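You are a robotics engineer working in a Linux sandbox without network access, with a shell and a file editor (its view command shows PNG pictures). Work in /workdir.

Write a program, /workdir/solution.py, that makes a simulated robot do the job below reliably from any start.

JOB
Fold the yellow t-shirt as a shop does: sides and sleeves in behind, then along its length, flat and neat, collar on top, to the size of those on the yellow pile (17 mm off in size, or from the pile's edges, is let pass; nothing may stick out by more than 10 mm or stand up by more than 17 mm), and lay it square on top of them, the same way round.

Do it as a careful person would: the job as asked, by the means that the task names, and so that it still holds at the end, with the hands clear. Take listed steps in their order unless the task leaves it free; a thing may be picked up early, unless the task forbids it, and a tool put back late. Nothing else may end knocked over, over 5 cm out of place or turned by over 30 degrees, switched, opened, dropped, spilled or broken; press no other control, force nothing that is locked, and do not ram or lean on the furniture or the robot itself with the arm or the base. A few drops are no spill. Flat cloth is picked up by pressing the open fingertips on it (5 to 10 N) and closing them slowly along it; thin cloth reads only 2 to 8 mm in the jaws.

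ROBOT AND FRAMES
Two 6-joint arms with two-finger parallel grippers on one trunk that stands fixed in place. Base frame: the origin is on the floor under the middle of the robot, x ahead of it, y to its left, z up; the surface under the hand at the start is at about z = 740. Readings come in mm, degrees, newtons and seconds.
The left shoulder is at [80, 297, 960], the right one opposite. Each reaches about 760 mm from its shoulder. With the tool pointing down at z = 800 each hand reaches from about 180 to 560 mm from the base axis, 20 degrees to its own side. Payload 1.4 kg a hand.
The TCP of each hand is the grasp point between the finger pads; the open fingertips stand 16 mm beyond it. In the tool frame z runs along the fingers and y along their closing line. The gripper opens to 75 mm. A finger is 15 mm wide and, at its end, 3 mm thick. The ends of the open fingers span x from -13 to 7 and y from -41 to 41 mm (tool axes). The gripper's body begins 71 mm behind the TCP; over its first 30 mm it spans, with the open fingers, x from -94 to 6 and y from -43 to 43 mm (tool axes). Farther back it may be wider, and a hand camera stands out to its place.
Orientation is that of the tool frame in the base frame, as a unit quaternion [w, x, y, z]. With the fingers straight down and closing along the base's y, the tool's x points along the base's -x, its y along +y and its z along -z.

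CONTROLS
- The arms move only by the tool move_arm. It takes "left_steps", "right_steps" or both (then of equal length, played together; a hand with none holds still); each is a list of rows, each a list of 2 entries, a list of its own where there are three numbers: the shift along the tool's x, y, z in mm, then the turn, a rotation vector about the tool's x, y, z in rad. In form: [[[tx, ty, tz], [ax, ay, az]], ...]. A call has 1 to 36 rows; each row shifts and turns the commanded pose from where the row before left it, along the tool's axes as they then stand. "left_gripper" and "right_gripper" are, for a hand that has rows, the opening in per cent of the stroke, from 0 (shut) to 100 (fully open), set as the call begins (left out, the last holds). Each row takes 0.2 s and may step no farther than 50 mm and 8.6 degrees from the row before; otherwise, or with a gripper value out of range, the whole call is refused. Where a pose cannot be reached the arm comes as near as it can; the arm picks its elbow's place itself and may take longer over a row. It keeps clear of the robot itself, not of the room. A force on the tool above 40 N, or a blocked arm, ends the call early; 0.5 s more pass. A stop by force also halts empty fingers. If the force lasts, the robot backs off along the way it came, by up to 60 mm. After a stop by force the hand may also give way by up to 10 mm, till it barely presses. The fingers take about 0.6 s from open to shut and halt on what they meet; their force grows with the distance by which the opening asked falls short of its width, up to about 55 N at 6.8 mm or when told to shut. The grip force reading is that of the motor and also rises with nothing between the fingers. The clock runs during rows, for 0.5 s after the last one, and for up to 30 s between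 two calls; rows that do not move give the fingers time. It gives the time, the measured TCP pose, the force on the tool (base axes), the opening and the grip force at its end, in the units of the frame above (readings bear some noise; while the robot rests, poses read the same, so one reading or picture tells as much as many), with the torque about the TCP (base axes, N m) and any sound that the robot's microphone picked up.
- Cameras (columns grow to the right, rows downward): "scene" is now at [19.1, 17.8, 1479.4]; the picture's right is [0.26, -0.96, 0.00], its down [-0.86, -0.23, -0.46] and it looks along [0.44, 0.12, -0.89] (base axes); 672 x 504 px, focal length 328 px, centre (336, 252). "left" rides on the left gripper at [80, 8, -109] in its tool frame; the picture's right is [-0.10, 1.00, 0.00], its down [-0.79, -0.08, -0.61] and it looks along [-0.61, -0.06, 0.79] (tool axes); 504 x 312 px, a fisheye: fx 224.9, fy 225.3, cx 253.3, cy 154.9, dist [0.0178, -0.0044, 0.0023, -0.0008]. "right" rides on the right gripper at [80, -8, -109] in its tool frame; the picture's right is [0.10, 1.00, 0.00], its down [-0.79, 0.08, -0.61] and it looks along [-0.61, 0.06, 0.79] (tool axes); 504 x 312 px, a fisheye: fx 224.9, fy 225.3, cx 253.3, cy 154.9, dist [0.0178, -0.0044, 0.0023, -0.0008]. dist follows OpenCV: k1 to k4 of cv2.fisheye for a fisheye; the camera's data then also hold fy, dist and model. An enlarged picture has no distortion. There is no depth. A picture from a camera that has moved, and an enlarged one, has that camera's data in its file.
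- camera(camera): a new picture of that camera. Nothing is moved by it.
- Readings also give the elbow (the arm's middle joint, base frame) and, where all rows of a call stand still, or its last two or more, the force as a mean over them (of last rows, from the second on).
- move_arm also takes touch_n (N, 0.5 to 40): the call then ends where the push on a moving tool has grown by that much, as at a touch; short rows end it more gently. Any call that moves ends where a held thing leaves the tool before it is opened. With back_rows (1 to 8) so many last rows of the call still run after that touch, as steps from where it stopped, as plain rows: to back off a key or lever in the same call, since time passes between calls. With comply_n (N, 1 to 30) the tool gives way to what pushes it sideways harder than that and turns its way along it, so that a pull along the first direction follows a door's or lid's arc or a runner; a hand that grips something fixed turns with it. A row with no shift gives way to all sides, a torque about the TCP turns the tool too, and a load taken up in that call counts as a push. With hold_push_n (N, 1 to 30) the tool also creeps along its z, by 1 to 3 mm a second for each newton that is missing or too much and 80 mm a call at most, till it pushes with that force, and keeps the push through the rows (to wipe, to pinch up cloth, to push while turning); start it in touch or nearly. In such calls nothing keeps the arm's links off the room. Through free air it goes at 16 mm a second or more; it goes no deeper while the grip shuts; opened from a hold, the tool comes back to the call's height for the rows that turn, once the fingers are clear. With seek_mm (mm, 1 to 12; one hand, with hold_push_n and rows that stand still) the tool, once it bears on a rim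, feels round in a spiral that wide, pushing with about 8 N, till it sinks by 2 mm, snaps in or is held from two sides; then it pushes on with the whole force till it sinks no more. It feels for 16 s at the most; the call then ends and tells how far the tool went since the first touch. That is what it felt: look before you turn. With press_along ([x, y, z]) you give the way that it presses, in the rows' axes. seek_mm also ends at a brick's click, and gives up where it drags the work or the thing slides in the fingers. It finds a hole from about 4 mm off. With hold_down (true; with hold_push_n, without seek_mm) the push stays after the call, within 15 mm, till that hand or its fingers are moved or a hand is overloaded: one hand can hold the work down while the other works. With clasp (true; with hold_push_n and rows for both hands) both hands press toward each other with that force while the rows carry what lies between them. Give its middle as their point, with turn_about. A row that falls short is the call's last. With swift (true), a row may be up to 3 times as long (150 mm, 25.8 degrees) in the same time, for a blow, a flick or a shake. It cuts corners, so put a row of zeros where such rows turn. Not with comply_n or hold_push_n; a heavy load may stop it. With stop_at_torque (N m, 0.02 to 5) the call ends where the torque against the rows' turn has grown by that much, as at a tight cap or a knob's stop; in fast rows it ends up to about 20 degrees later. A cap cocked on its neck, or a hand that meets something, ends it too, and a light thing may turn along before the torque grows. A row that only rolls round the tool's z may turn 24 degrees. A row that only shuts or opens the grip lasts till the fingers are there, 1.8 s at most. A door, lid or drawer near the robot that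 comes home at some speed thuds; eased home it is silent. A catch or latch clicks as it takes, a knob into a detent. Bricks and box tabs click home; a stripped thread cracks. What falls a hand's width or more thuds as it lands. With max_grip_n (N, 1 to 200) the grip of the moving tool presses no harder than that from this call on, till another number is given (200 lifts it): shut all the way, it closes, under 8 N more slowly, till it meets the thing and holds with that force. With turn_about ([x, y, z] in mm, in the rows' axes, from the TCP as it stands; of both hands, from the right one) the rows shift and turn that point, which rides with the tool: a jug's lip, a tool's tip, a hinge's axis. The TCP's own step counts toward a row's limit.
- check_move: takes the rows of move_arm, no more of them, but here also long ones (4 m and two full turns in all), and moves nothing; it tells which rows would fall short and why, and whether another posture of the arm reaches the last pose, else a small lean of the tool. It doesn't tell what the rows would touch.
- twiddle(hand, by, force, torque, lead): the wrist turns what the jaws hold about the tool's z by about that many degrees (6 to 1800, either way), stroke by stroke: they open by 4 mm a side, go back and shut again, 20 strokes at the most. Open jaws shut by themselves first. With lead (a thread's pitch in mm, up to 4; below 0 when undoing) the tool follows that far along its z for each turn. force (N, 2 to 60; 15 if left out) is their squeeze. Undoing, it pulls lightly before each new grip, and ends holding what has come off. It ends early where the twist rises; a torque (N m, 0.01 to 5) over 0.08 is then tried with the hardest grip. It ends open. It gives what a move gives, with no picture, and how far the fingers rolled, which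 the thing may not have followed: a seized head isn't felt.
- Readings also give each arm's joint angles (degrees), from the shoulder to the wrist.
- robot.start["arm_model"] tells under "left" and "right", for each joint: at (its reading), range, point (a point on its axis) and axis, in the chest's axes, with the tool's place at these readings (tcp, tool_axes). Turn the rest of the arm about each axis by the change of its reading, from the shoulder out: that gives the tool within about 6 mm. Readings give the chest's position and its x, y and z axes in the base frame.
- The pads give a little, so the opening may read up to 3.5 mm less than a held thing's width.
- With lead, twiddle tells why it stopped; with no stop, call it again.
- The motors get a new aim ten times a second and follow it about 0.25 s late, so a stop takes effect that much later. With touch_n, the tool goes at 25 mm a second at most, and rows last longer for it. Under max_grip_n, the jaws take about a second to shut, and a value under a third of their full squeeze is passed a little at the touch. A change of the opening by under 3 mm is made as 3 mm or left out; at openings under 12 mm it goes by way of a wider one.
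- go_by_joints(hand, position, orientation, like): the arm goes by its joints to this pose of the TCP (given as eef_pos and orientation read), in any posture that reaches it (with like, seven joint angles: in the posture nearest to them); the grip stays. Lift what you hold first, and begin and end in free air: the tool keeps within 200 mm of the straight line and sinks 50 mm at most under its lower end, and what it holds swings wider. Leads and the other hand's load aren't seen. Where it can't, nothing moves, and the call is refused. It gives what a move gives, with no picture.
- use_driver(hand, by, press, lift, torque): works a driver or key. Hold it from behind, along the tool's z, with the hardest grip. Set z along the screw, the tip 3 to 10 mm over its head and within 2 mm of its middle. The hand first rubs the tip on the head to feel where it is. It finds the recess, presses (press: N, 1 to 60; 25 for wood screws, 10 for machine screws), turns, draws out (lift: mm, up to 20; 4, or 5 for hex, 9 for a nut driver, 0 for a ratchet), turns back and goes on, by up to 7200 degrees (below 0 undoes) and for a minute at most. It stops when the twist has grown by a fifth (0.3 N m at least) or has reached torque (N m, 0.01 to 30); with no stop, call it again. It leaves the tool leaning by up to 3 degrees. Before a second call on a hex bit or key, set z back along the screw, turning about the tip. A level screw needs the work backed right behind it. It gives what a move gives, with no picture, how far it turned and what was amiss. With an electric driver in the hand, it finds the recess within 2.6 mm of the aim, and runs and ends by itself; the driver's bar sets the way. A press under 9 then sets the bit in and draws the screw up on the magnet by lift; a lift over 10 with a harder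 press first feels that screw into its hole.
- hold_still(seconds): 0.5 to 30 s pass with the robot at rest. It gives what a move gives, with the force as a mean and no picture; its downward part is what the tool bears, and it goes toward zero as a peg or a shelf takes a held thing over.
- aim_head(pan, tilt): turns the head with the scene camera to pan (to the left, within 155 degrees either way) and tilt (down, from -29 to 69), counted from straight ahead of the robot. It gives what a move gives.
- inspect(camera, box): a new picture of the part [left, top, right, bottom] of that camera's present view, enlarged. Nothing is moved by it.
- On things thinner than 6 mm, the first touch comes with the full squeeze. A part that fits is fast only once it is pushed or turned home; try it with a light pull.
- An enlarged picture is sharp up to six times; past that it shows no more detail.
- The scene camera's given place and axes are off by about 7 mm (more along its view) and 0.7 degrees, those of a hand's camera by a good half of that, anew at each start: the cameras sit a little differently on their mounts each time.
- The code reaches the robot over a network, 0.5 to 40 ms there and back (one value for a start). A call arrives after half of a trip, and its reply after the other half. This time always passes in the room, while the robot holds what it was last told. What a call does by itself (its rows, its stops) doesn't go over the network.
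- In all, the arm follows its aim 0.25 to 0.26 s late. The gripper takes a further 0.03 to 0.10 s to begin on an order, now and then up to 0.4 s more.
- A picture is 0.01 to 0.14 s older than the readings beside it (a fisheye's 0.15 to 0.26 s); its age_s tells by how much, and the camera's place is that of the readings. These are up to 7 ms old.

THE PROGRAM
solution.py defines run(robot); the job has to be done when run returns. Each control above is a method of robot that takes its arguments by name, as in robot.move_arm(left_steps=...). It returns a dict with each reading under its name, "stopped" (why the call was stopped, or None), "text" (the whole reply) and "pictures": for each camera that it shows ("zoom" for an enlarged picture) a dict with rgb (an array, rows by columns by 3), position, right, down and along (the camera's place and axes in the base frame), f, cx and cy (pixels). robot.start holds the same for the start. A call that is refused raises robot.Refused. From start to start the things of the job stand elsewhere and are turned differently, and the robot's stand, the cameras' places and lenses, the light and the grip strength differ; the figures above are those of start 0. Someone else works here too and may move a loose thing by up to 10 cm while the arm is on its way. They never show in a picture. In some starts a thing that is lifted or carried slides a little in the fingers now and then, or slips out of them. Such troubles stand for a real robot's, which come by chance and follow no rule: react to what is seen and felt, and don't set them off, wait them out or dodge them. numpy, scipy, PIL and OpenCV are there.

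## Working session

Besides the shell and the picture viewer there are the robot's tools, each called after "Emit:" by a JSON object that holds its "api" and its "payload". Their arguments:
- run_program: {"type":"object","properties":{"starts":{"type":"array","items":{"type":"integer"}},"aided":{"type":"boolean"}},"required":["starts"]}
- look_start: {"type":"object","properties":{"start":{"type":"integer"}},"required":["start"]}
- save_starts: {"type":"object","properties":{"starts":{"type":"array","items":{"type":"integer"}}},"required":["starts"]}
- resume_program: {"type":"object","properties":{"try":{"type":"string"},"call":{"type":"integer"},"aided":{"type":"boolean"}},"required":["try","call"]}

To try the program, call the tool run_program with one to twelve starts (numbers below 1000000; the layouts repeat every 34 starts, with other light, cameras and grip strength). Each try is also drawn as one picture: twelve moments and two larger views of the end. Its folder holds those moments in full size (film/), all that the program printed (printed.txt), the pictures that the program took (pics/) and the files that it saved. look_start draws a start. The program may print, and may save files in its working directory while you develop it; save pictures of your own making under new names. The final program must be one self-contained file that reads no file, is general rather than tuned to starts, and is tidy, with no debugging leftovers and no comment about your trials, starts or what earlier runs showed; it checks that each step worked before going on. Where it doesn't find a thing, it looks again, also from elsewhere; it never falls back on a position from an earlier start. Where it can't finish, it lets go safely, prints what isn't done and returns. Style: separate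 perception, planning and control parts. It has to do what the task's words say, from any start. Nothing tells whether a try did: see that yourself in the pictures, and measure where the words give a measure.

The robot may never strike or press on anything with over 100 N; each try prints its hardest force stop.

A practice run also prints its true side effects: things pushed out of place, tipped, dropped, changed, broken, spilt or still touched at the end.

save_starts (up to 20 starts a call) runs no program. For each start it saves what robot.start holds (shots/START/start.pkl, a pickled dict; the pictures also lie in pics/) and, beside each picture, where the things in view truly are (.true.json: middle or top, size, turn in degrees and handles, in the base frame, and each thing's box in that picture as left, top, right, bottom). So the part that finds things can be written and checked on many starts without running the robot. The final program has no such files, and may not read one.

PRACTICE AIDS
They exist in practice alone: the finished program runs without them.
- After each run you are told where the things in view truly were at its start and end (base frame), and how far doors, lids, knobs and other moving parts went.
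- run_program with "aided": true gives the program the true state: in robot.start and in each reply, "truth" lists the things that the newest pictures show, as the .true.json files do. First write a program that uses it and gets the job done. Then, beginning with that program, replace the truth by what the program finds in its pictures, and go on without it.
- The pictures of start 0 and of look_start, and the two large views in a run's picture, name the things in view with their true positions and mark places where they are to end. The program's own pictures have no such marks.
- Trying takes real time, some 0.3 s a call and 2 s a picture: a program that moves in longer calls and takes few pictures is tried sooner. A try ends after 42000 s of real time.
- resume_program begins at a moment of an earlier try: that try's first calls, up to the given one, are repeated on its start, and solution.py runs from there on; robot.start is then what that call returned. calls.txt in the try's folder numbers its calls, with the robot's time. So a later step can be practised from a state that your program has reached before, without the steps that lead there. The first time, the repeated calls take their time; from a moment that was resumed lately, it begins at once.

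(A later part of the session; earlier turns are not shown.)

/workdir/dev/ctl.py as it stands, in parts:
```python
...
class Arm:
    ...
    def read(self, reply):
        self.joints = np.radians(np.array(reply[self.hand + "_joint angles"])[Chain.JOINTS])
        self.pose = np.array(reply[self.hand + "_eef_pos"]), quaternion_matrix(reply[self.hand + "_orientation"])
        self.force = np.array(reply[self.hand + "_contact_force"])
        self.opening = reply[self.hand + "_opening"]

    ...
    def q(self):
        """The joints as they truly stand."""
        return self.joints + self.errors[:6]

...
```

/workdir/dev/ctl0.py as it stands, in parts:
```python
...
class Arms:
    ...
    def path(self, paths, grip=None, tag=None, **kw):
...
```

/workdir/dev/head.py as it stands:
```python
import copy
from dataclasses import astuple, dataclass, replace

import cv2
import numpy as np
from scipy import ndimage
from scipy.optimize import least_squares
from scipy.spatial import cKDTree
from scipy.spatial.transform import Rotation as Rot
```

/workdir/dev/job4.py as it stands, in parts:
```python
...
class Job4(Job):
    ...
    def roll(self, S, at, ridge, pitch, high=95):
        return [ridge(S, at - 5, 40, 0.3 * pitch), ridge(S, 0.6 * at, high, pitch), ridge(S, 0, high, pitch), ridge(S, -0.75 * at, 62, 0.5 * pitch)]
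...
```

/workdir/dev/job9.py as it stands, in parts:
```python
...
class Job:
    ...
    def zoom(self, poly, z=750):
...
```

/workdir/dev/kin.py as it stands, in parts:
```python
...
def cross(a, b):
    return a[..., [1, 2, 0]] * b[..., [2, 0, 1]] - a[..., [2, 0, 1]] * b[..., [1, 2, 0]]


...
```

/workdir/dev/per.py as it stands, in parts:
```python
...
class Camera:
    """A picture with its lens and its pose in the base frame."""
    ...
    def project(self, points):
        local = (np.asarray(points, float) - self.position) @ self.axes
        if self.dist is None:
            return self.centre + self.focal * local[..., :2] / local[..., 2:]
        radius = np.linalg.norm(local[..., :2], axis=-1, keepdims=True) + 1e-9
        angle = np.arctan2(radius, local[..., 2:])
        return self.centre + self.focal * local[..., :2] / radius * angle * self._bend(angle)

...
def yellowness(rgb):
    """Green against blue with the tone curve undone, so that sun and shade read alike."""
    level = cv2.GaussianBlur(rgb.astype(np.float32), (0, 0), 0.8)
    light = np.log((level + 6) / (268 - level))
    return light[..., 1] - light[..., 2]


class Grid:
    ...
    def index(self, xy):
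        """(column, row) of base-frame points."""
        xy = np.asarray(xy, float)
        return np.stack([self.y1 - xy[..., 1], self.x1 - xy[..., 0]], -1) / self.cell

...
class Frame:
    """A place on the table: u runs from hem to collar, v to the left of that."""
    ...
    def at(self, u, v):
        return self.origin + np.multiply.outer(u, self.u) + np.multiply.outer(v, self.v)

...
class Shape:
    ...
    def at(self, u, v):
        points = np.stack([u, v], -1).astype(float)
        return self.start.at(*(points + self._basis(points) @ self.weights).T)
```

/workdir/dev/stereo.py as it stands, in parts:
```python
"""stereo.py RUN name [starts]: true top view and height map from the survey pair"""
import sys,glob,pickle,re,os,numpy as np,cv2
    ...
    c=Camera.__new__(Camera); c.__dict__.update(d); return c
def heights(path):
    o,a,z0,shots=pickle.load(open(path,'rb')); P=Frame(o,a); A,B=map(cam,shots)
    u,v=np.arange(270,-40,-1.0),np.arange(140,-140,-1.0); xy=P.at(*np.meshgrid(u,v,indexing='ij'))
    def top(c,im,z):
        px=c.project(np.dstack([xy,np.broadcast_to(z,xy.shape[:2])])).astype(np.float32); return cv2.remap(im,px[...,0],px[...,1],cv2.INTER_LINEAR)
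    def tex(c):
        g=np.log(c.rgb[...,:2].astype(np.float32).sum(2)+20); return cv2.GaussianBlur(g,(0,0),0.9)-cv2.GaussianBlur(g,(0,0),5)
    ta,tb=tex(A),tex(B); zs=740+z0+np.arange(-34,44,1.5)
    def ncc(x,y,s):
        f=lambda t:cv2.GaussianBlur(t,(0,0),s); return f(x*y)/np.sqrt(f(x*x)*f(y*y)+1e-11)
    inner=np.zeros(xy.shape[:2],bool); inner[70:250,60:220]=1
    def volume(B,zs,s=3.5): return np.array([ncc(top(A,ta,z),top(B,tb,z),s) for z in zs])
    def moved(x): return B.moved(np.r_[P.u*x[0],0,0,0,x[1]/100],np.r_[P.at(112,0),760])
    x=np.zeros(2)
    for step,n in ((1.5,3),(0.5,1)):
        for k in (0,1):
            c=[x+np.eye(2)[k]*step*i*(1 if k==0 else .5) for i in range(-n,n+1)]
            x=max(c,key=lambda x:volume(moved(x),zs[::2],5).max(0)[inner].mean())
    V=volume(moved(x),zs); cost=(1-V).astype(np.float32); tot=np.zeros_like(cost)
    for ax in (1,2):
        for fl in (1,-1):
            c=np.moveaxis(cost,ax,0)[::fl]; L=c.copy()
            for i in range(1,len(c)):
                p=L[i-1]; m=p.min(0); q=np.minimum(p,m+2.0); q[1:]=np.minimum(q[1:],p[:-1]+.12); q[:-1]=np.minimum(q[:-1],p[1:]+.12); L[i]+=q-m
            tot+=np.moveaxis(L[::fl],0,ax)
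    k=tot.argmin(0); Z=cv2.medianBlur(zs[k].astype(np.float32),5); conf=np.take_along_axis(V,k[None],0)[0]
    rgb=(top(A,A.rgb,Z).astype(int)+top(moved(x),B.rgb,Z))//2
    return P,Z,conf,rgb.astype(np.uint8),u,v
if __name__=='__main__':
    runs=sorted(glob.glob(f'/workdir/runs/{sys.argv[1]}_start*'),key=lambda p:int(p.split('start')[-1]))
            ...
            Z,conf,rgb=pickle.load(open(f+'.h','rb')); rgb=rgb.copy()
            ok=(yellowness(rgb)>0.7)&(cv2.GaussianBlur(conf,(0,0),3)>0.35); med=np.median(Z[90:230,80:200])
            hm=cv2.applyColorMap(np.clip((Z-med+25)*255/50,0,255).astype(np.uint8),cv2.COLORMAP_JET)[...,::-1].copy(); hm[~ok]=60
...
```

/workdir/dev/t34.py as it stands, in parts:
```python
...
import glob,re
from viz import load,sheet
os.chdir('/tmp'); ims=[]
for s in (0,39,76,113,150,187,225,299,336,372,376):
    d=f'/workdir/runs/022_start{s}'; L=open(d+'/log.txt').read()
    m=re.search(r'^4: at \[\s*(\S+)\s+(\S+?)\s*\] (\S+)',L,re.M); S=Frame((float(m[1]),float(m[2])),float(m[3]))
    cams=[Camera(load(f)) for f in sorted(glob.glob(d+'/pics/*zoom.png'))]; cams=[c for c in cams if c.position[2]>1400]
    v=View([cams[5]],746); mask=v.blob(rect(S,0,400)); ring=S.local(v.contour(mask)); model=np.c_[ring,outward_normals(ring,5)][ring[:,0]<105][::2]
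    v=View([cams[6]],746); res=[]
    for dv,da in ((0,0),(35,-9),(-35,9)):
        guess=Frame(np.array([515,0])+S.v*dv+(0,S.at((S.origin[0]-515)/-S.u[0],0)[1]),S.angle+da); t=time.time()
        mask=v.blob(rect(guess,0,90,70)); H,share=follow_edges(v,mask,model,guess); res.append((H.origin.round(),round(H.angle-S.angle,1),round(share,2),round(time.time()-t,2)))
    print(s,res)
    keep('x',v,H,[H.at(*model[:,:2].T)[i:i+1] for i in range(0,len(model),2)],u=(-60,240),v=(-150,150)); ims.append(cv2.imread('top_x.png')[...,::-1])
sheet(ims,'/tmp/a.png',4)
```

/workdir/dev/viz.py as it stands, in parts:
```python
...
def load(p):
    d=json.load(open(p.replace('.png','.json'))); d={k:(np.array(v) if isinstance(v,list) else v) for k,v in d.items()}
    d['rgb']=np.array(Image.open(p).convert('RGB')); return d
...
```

```bash
cd /workdir/dev; python - <<'E'
s=open('stereo.py').read()
i=s.index('def heights'); j=s.index("if __name__")
s=s[:i]+'''from viz import load
def heights(path):
    o,a,z0,shots=pickle.load(open(path,'rb')); P=Frame(o,a); hands=list(map(cam,shots)); d=os.path.dirname(path); z0+=745
    zooms=[load(f) for f in sorted(glob.glob(d+'/pics/*zoom.png'))]
    k=[i for i,z in enumerate(zooms) if z['rgb'].shape==hands[0].rgb.shape and (z['rgb']==hands[0].rgb).all()][0]
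    cands=[Camera(z) for z in zooms[:k] if z['position'][2]>1400][-2:]
    S=min(cands[::-1],key=lambda c:round(np.linalg.norm(c.project(np.r_[P.at(112,0),z0])-(336,252))/60))
    u,v=np.arange(270,-40,-1.0),np.arange(140,-140,-1.0); xy=P.at(*np.meshgrid(u,v,indexing='ij'))
    def top(c,im,z):
        px=c.project(np.dstack([xy,np.broadcast_to(z,xy.shape[:2])])).astype(np.float32); return cv2.remap(im,px[...,0],px[...,1],cv2.INTER_LINEAR)
    def tex(c):
        g=np.log(c.rgb[...,:2].astype(np.float32).sum(2)+20); g=cv2.GaussianBlur(g,(0,0),1.0)-cv2.GaussianBlur(g,(0,0),5)
        return g/np.sqrt(cv2.GaussianBlur(g*g,(0,0),6)+2e-5)*cv2.erode((c.rgb.max(2)>62).astype(np.uint8),np.ones((9,9),np.uint8))
    ts=tex(S); base=top(S,ts,z0); out=[]
    for B in hands:
        tb=tex(B); im=top(B,tb,z0); M=[]
        for r in range(50,265,12):
            for c in range(50,232,12):
                sc=cv2.matchTemplate(im[r-46:r+46,c-46:c+46],base[r-12:r+12,c-12:c+12],cv2.TM_CCOEFF_NORMED); _,m,_,(x,y)=cv2.minMaxLoc(sc)
                if m>0.5: M.append((*P.at(u[r],v[c]),*P.at(u[r]-(y-34),v[c]-(x-34))))
        M=np.array(M).reshape(-1,4); piv=np.r_[P.at(112,0),z0]
        rs=np.c_[M[:,:2],np.full(len(M),z0)]-S.position; rb=np.c_[M[:,2:],np.full(len(M),z0)]-B.position; rb=rb@B.axes
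        def res(x):
            C=B.moved(x*[1,1,1,.01,.01,.01],piv); w=rb@C.axes.T; n=np.cross(rs,w); n/=np.linalg.norm(n,axis=1,keepdims=True)
            return np.r_[n@(C.position-S.position)/0.7,x/[4,4,4,1,1,1]]
        x=np.zeros(6)
        for fs in (8,3,1): x=least_squares(res,x,loss='cauchy',f_scale=fs).x
        out.append((B.moved(x*[1,1,1,.01,.01,.01],piv),tb,(np.abs(res(x)[:-6])<2).sum()))
    zs=z0+np.arange(-45,50,1.25)
    def ncc(x,y,s=3.5):
        f=lambda t:cv2.GaussianBlur(t,(0,0),s); return f(x*y)/np.sqrt(f(x*x)*f(y*y)+1e-2)
    Vs=[np.array([ncc(top(S,ts,z),top(B,tb,z)) for z in zs]) for B,tb,_ in out]
    sh=max(range(-30,31),key=lambda k:(np.maximum(Vs[0][:,70:250:3,60:220:3],0)**3*np.maximum(np.roll(Vs[1][:,70:250:3,60:220:3],k,0),0)**3).sum())
    V=(np.roll(Vs[0],-(sh//2),0)+np.roll(Vs[1],sh-sh//2,0))/2; cost=(1-V).astype(np.float32); tot=np.zeros_like(cost)
    for ax in (1,2):
        for fl in (1,-1):
            c=np.moveaxis(cost,ax,0)[::fl]; L=c.copy()
            for i in range(1,len(c)):
                p=L[i-1]; m=p.min(0); q=np.minimum(p,m+3.0); q[1:]=np.minimum(q[1:],p[:-1]+.15); q[:-1]=np.minimum(q[:-1],p[1:]+.15); L[i]+=q-m
            tot+=np.moveaxis(L[::fl],0,ax)
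    k=tot.argmin(0); Z=cv2.medianBlur(zs[k].astype(np.float32),5); conf=np.take_along_axis(V,k[None],0)[0]
    print(path,[o[2] for o in out],sh)
    return P,Z,conf,top(S,S.rgb,z0),u,v
'''+s[j:]
s=s.replace("ok=(yellowness(rgb)>0.7)&(cv2.GaussianBlur(conf,(0,0),3)>0.35)","ok=(cv2.GaussianBlur(conf,(0,0),3)>0.25)")
open('stereo.py','w').write(s)
E
rm ../runs/024*/*.pkl.h; time python stereo.py 024 5 10,54,73,109,136,264,302,364,220
```

```text
/workdir/runs/024_start10/survey_5.pkl [np.int64(212), np.int64(202)] 18
/workdir/runs/024_start54/survey_5.pkl [np.int64(266), np.int64(253)] 0
/workdir/runs/024_start73/survey_5.pkl [np.int64(279), np.int64(264)] 0
/workdir/runs/024_start109/survey_5.pkl [np.int64(267), np.int64(243)] 0
/workdir/runs/024_start136/survey_5.pkl [np.int64(280), np.int64(268)] 0
/workdir/runs/024_start220/survey_5.pkl [np.int64(271), np.int64(260)] 0
/workdir/runs/024_start264/survey_5.pkl [np.int64(232), np.int64(221)] -1
/workdir/runs/024_start302/survey_5.pkl [np.int64(265), np.int64(243)] 0
/workdir/runs/024_start364/survey_5.pkl [np.int64(269), np.int64(250)] -2
real	0m19.128s
user	0m17.631s
sys	0m1.305s
```

View /tmp/a.png

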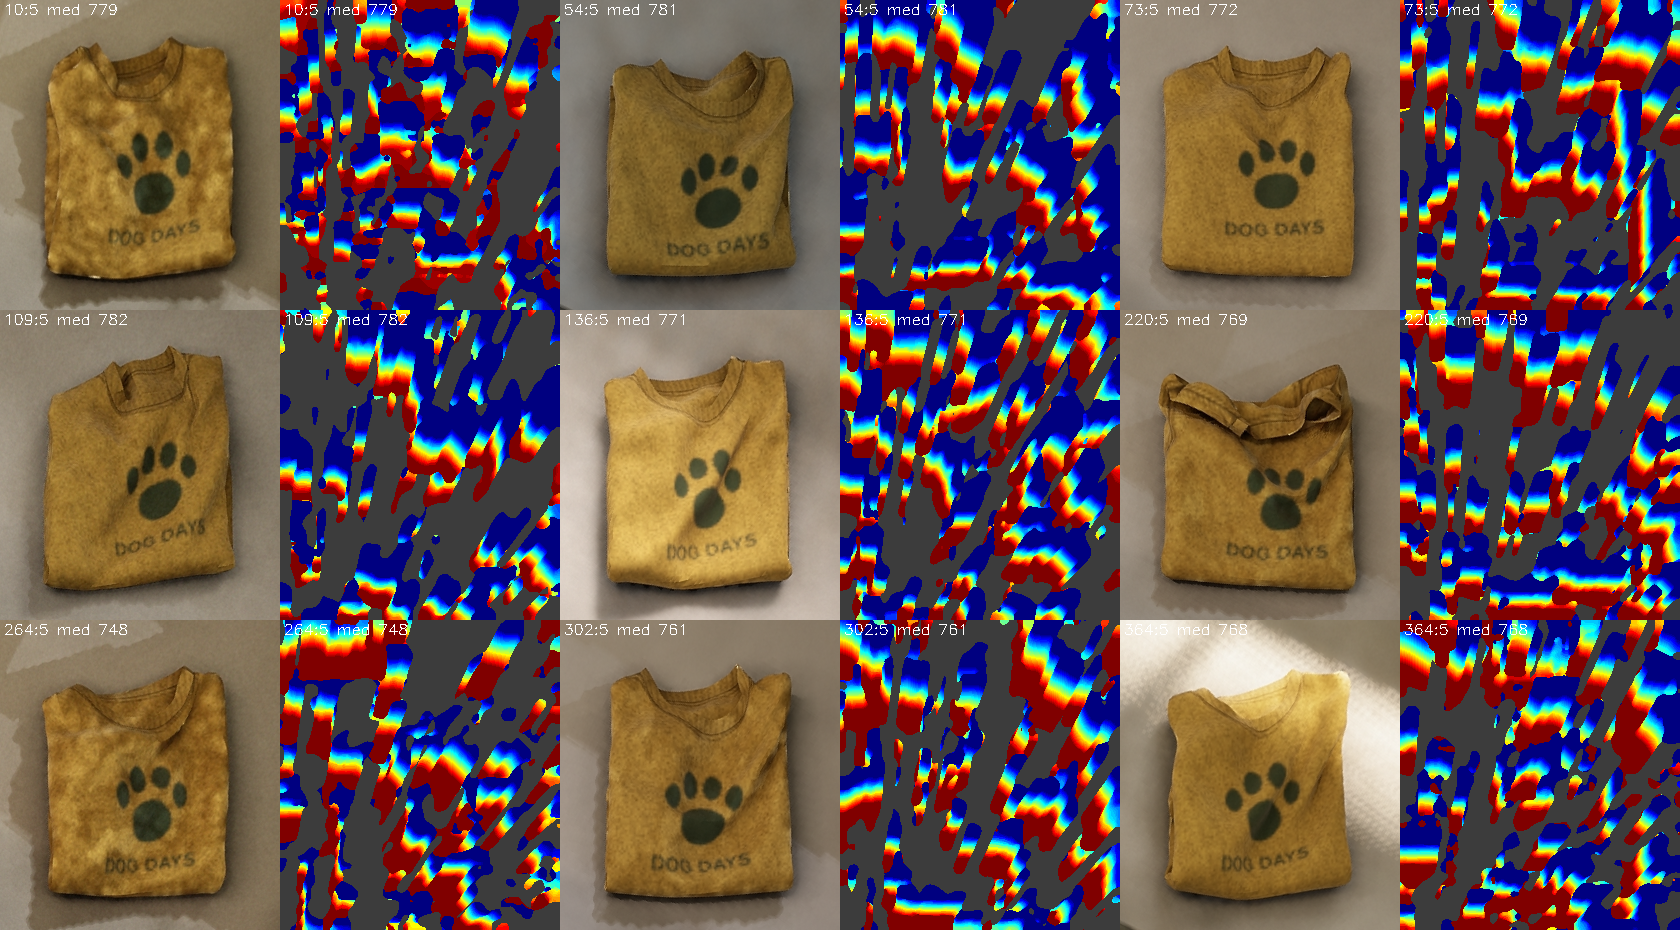

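```bash
cd /workdir/dev; python - <<'E'
s=open('stereo.py').read()
s=s.replace("    u,v=np.arange(270,-40,-1.0)","    scene,S,hands=S,hands[0],hands[1:]\n    u,v=np.arange(270,-40,-1.0)")
s=s.replace("""            return np.r_[n@(C.position-S.position)/0.7,x/[4,4,4,1,1,1]]""","""            d=C.position-S.position; t=(np.cross(d,w)*n).sum(1)/(np.cross(rs,w)*n).sum(1); z=S.position[2]+t*rs[:,2]
            return np.r_[n@d/0.5,(z-z0)/40,x/[5,5,5,.6,.6,.6]]""").replace("res(x)[:-6]","res(x)[:len(M)]")
i=s.index("    sh=max("); j=s.index("cost=(1-V)")
s=s[:i]+"    sh=0; V=Vs[0]; "+s[j:]
s=s.replace("top(S,S.rgb,z0),u,v","top(scene,scene.rgb,z0),u,v")
open('stereo.py','w').write(s)
E
rm ../runs/024*/*.pkl.h; time python stereo.py 024 5 10,54,73,109,136,264,302,364,220
```

```text
/workdir/runs/024_start10/survey_5.pkl [np.int64(204)] 0
/workdir/runs/024_start54/survey_5.pkl [np.int64(228)] 0
/workdir/runs/024_start73/survey_5.pkl [np.int64(227)] 0
/workdir/runs/024_start109/survey_5.pkl [np.int64(217)] 0
/workdir/runs/024_start136/survey_5.pkl [np.int64(203)] 0
/workdir/runs/024_start220/survey_5.pkl [np.int64(261)] 0
/workdir/runs/024_start264/survey_5.pkl [np.int64(225)] 0
/workdir/runs/024_start302/survey_5.pkl [np.int64(242)] 0
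/workdir/runs/024_start364/survey_5.pkl [np.int64(242)] 0
real	0m9.684s
user	0m9.290s
sys	0m0.596s
```

View /tmp/a.png

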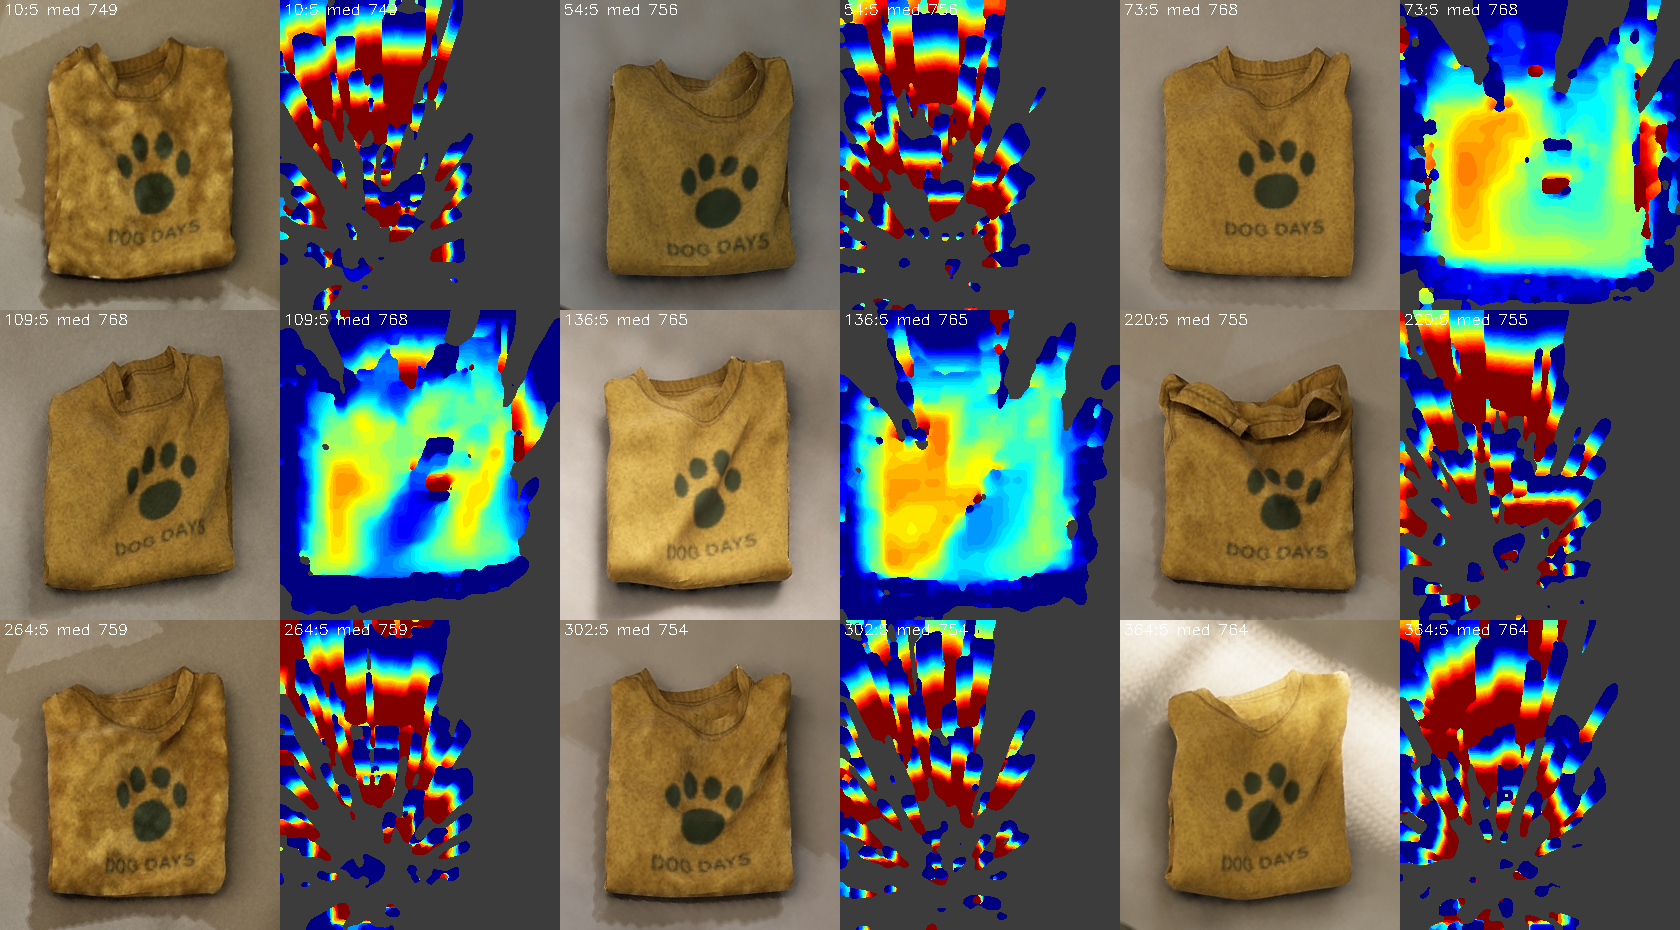

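```bash
cd /workdir/dev; python - <<'E'
s=open('stereo.py').read()
s=s.replace("return np.r_[n@d/0.5,(z-z0)/40,x/[5,5,5,.6,.6,.6]]","rob=lambda e:np.sign(e)*fs*np.sqrt(np.log1p((e/fs)**2))\n            return np.r_[rob(n@d/0.5),rob((z-z0)/60),x/[4,4,4,.6,.6,.6]]")
s=s.replace("least_squares(res,x,loss='cauchy',f_scale=fs).x","least_squares(res,x).x").replace("for fs in (8,3,1)","for fs in (3,1.5,0.7)")
s=s.replace("rob(n@d/0.5)","rob(n@d/0.5*90/np.linalg.norm(d))").replace("    print(path,[o[2] for o in out],sh)\n","")
open('stereo.py','w').write(s)
E
rm ../runs/024*/*.pkl.h; python stereo.py 024 6 10,54,73,109,136,264,302,364,220; for s in 10 54 73 109 136 220 264 302 364; do echo $s $(grep TRUTH ../runs/024_start$s/log.txt | tail -1 | sed -E 's/own .* neck/neck/'); done
```

```text
10 TRUTH top 819 neck [403, -214, 783] corners [[178, -276, 793], [285, -416, 795], [456, -298, 786], [335, -156, 790]]
54 TRUTH top 829 neck [610, -380, 784] corners [[482, -399, 800], [595, -445, 800], [641, -280, 802], [463, -210, 793]]
73 TRUTH top 829 neck [474, -577, 782] corners [[278, -567, 789], [453, -626, 800], [523, -474, 779], [342, -389, 793]]
109 TRUTH top 823 neck [423, -442, 776] corners [[213, -417, 788], [361, -506, 798], [453, -341, 795], [282, -243, 777]]
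136 TRUTH top 821 neck [466, -298, 770] corners [[246, -292, 802], [306, -463, 787], [501, -391, 778], [423, -218, 796]]
220 TRUTH top 831 neck [604, -502, 780] corners [[396, -398, 790], [445, -583, 799], [598, -569, 779], [587, -383, 800]]
264 TRUTH top 832 neck [403, -293, 789] corners [[186, -267, 801], [249, -431, 791], [427, -333, 787], [364, -205, 796]]
302 TRUTH top 825 neck [579, -367, 783] corners [[408, -384, 802], [534, -457, 784], [599, -284, 805], [416, -211, 796]]
364 TRUTH top 832 neck [637, -430, 783] corners [[443, -463, 789], [593, -532, 786], [647, -348, 794], [475, -278, 794]]
```

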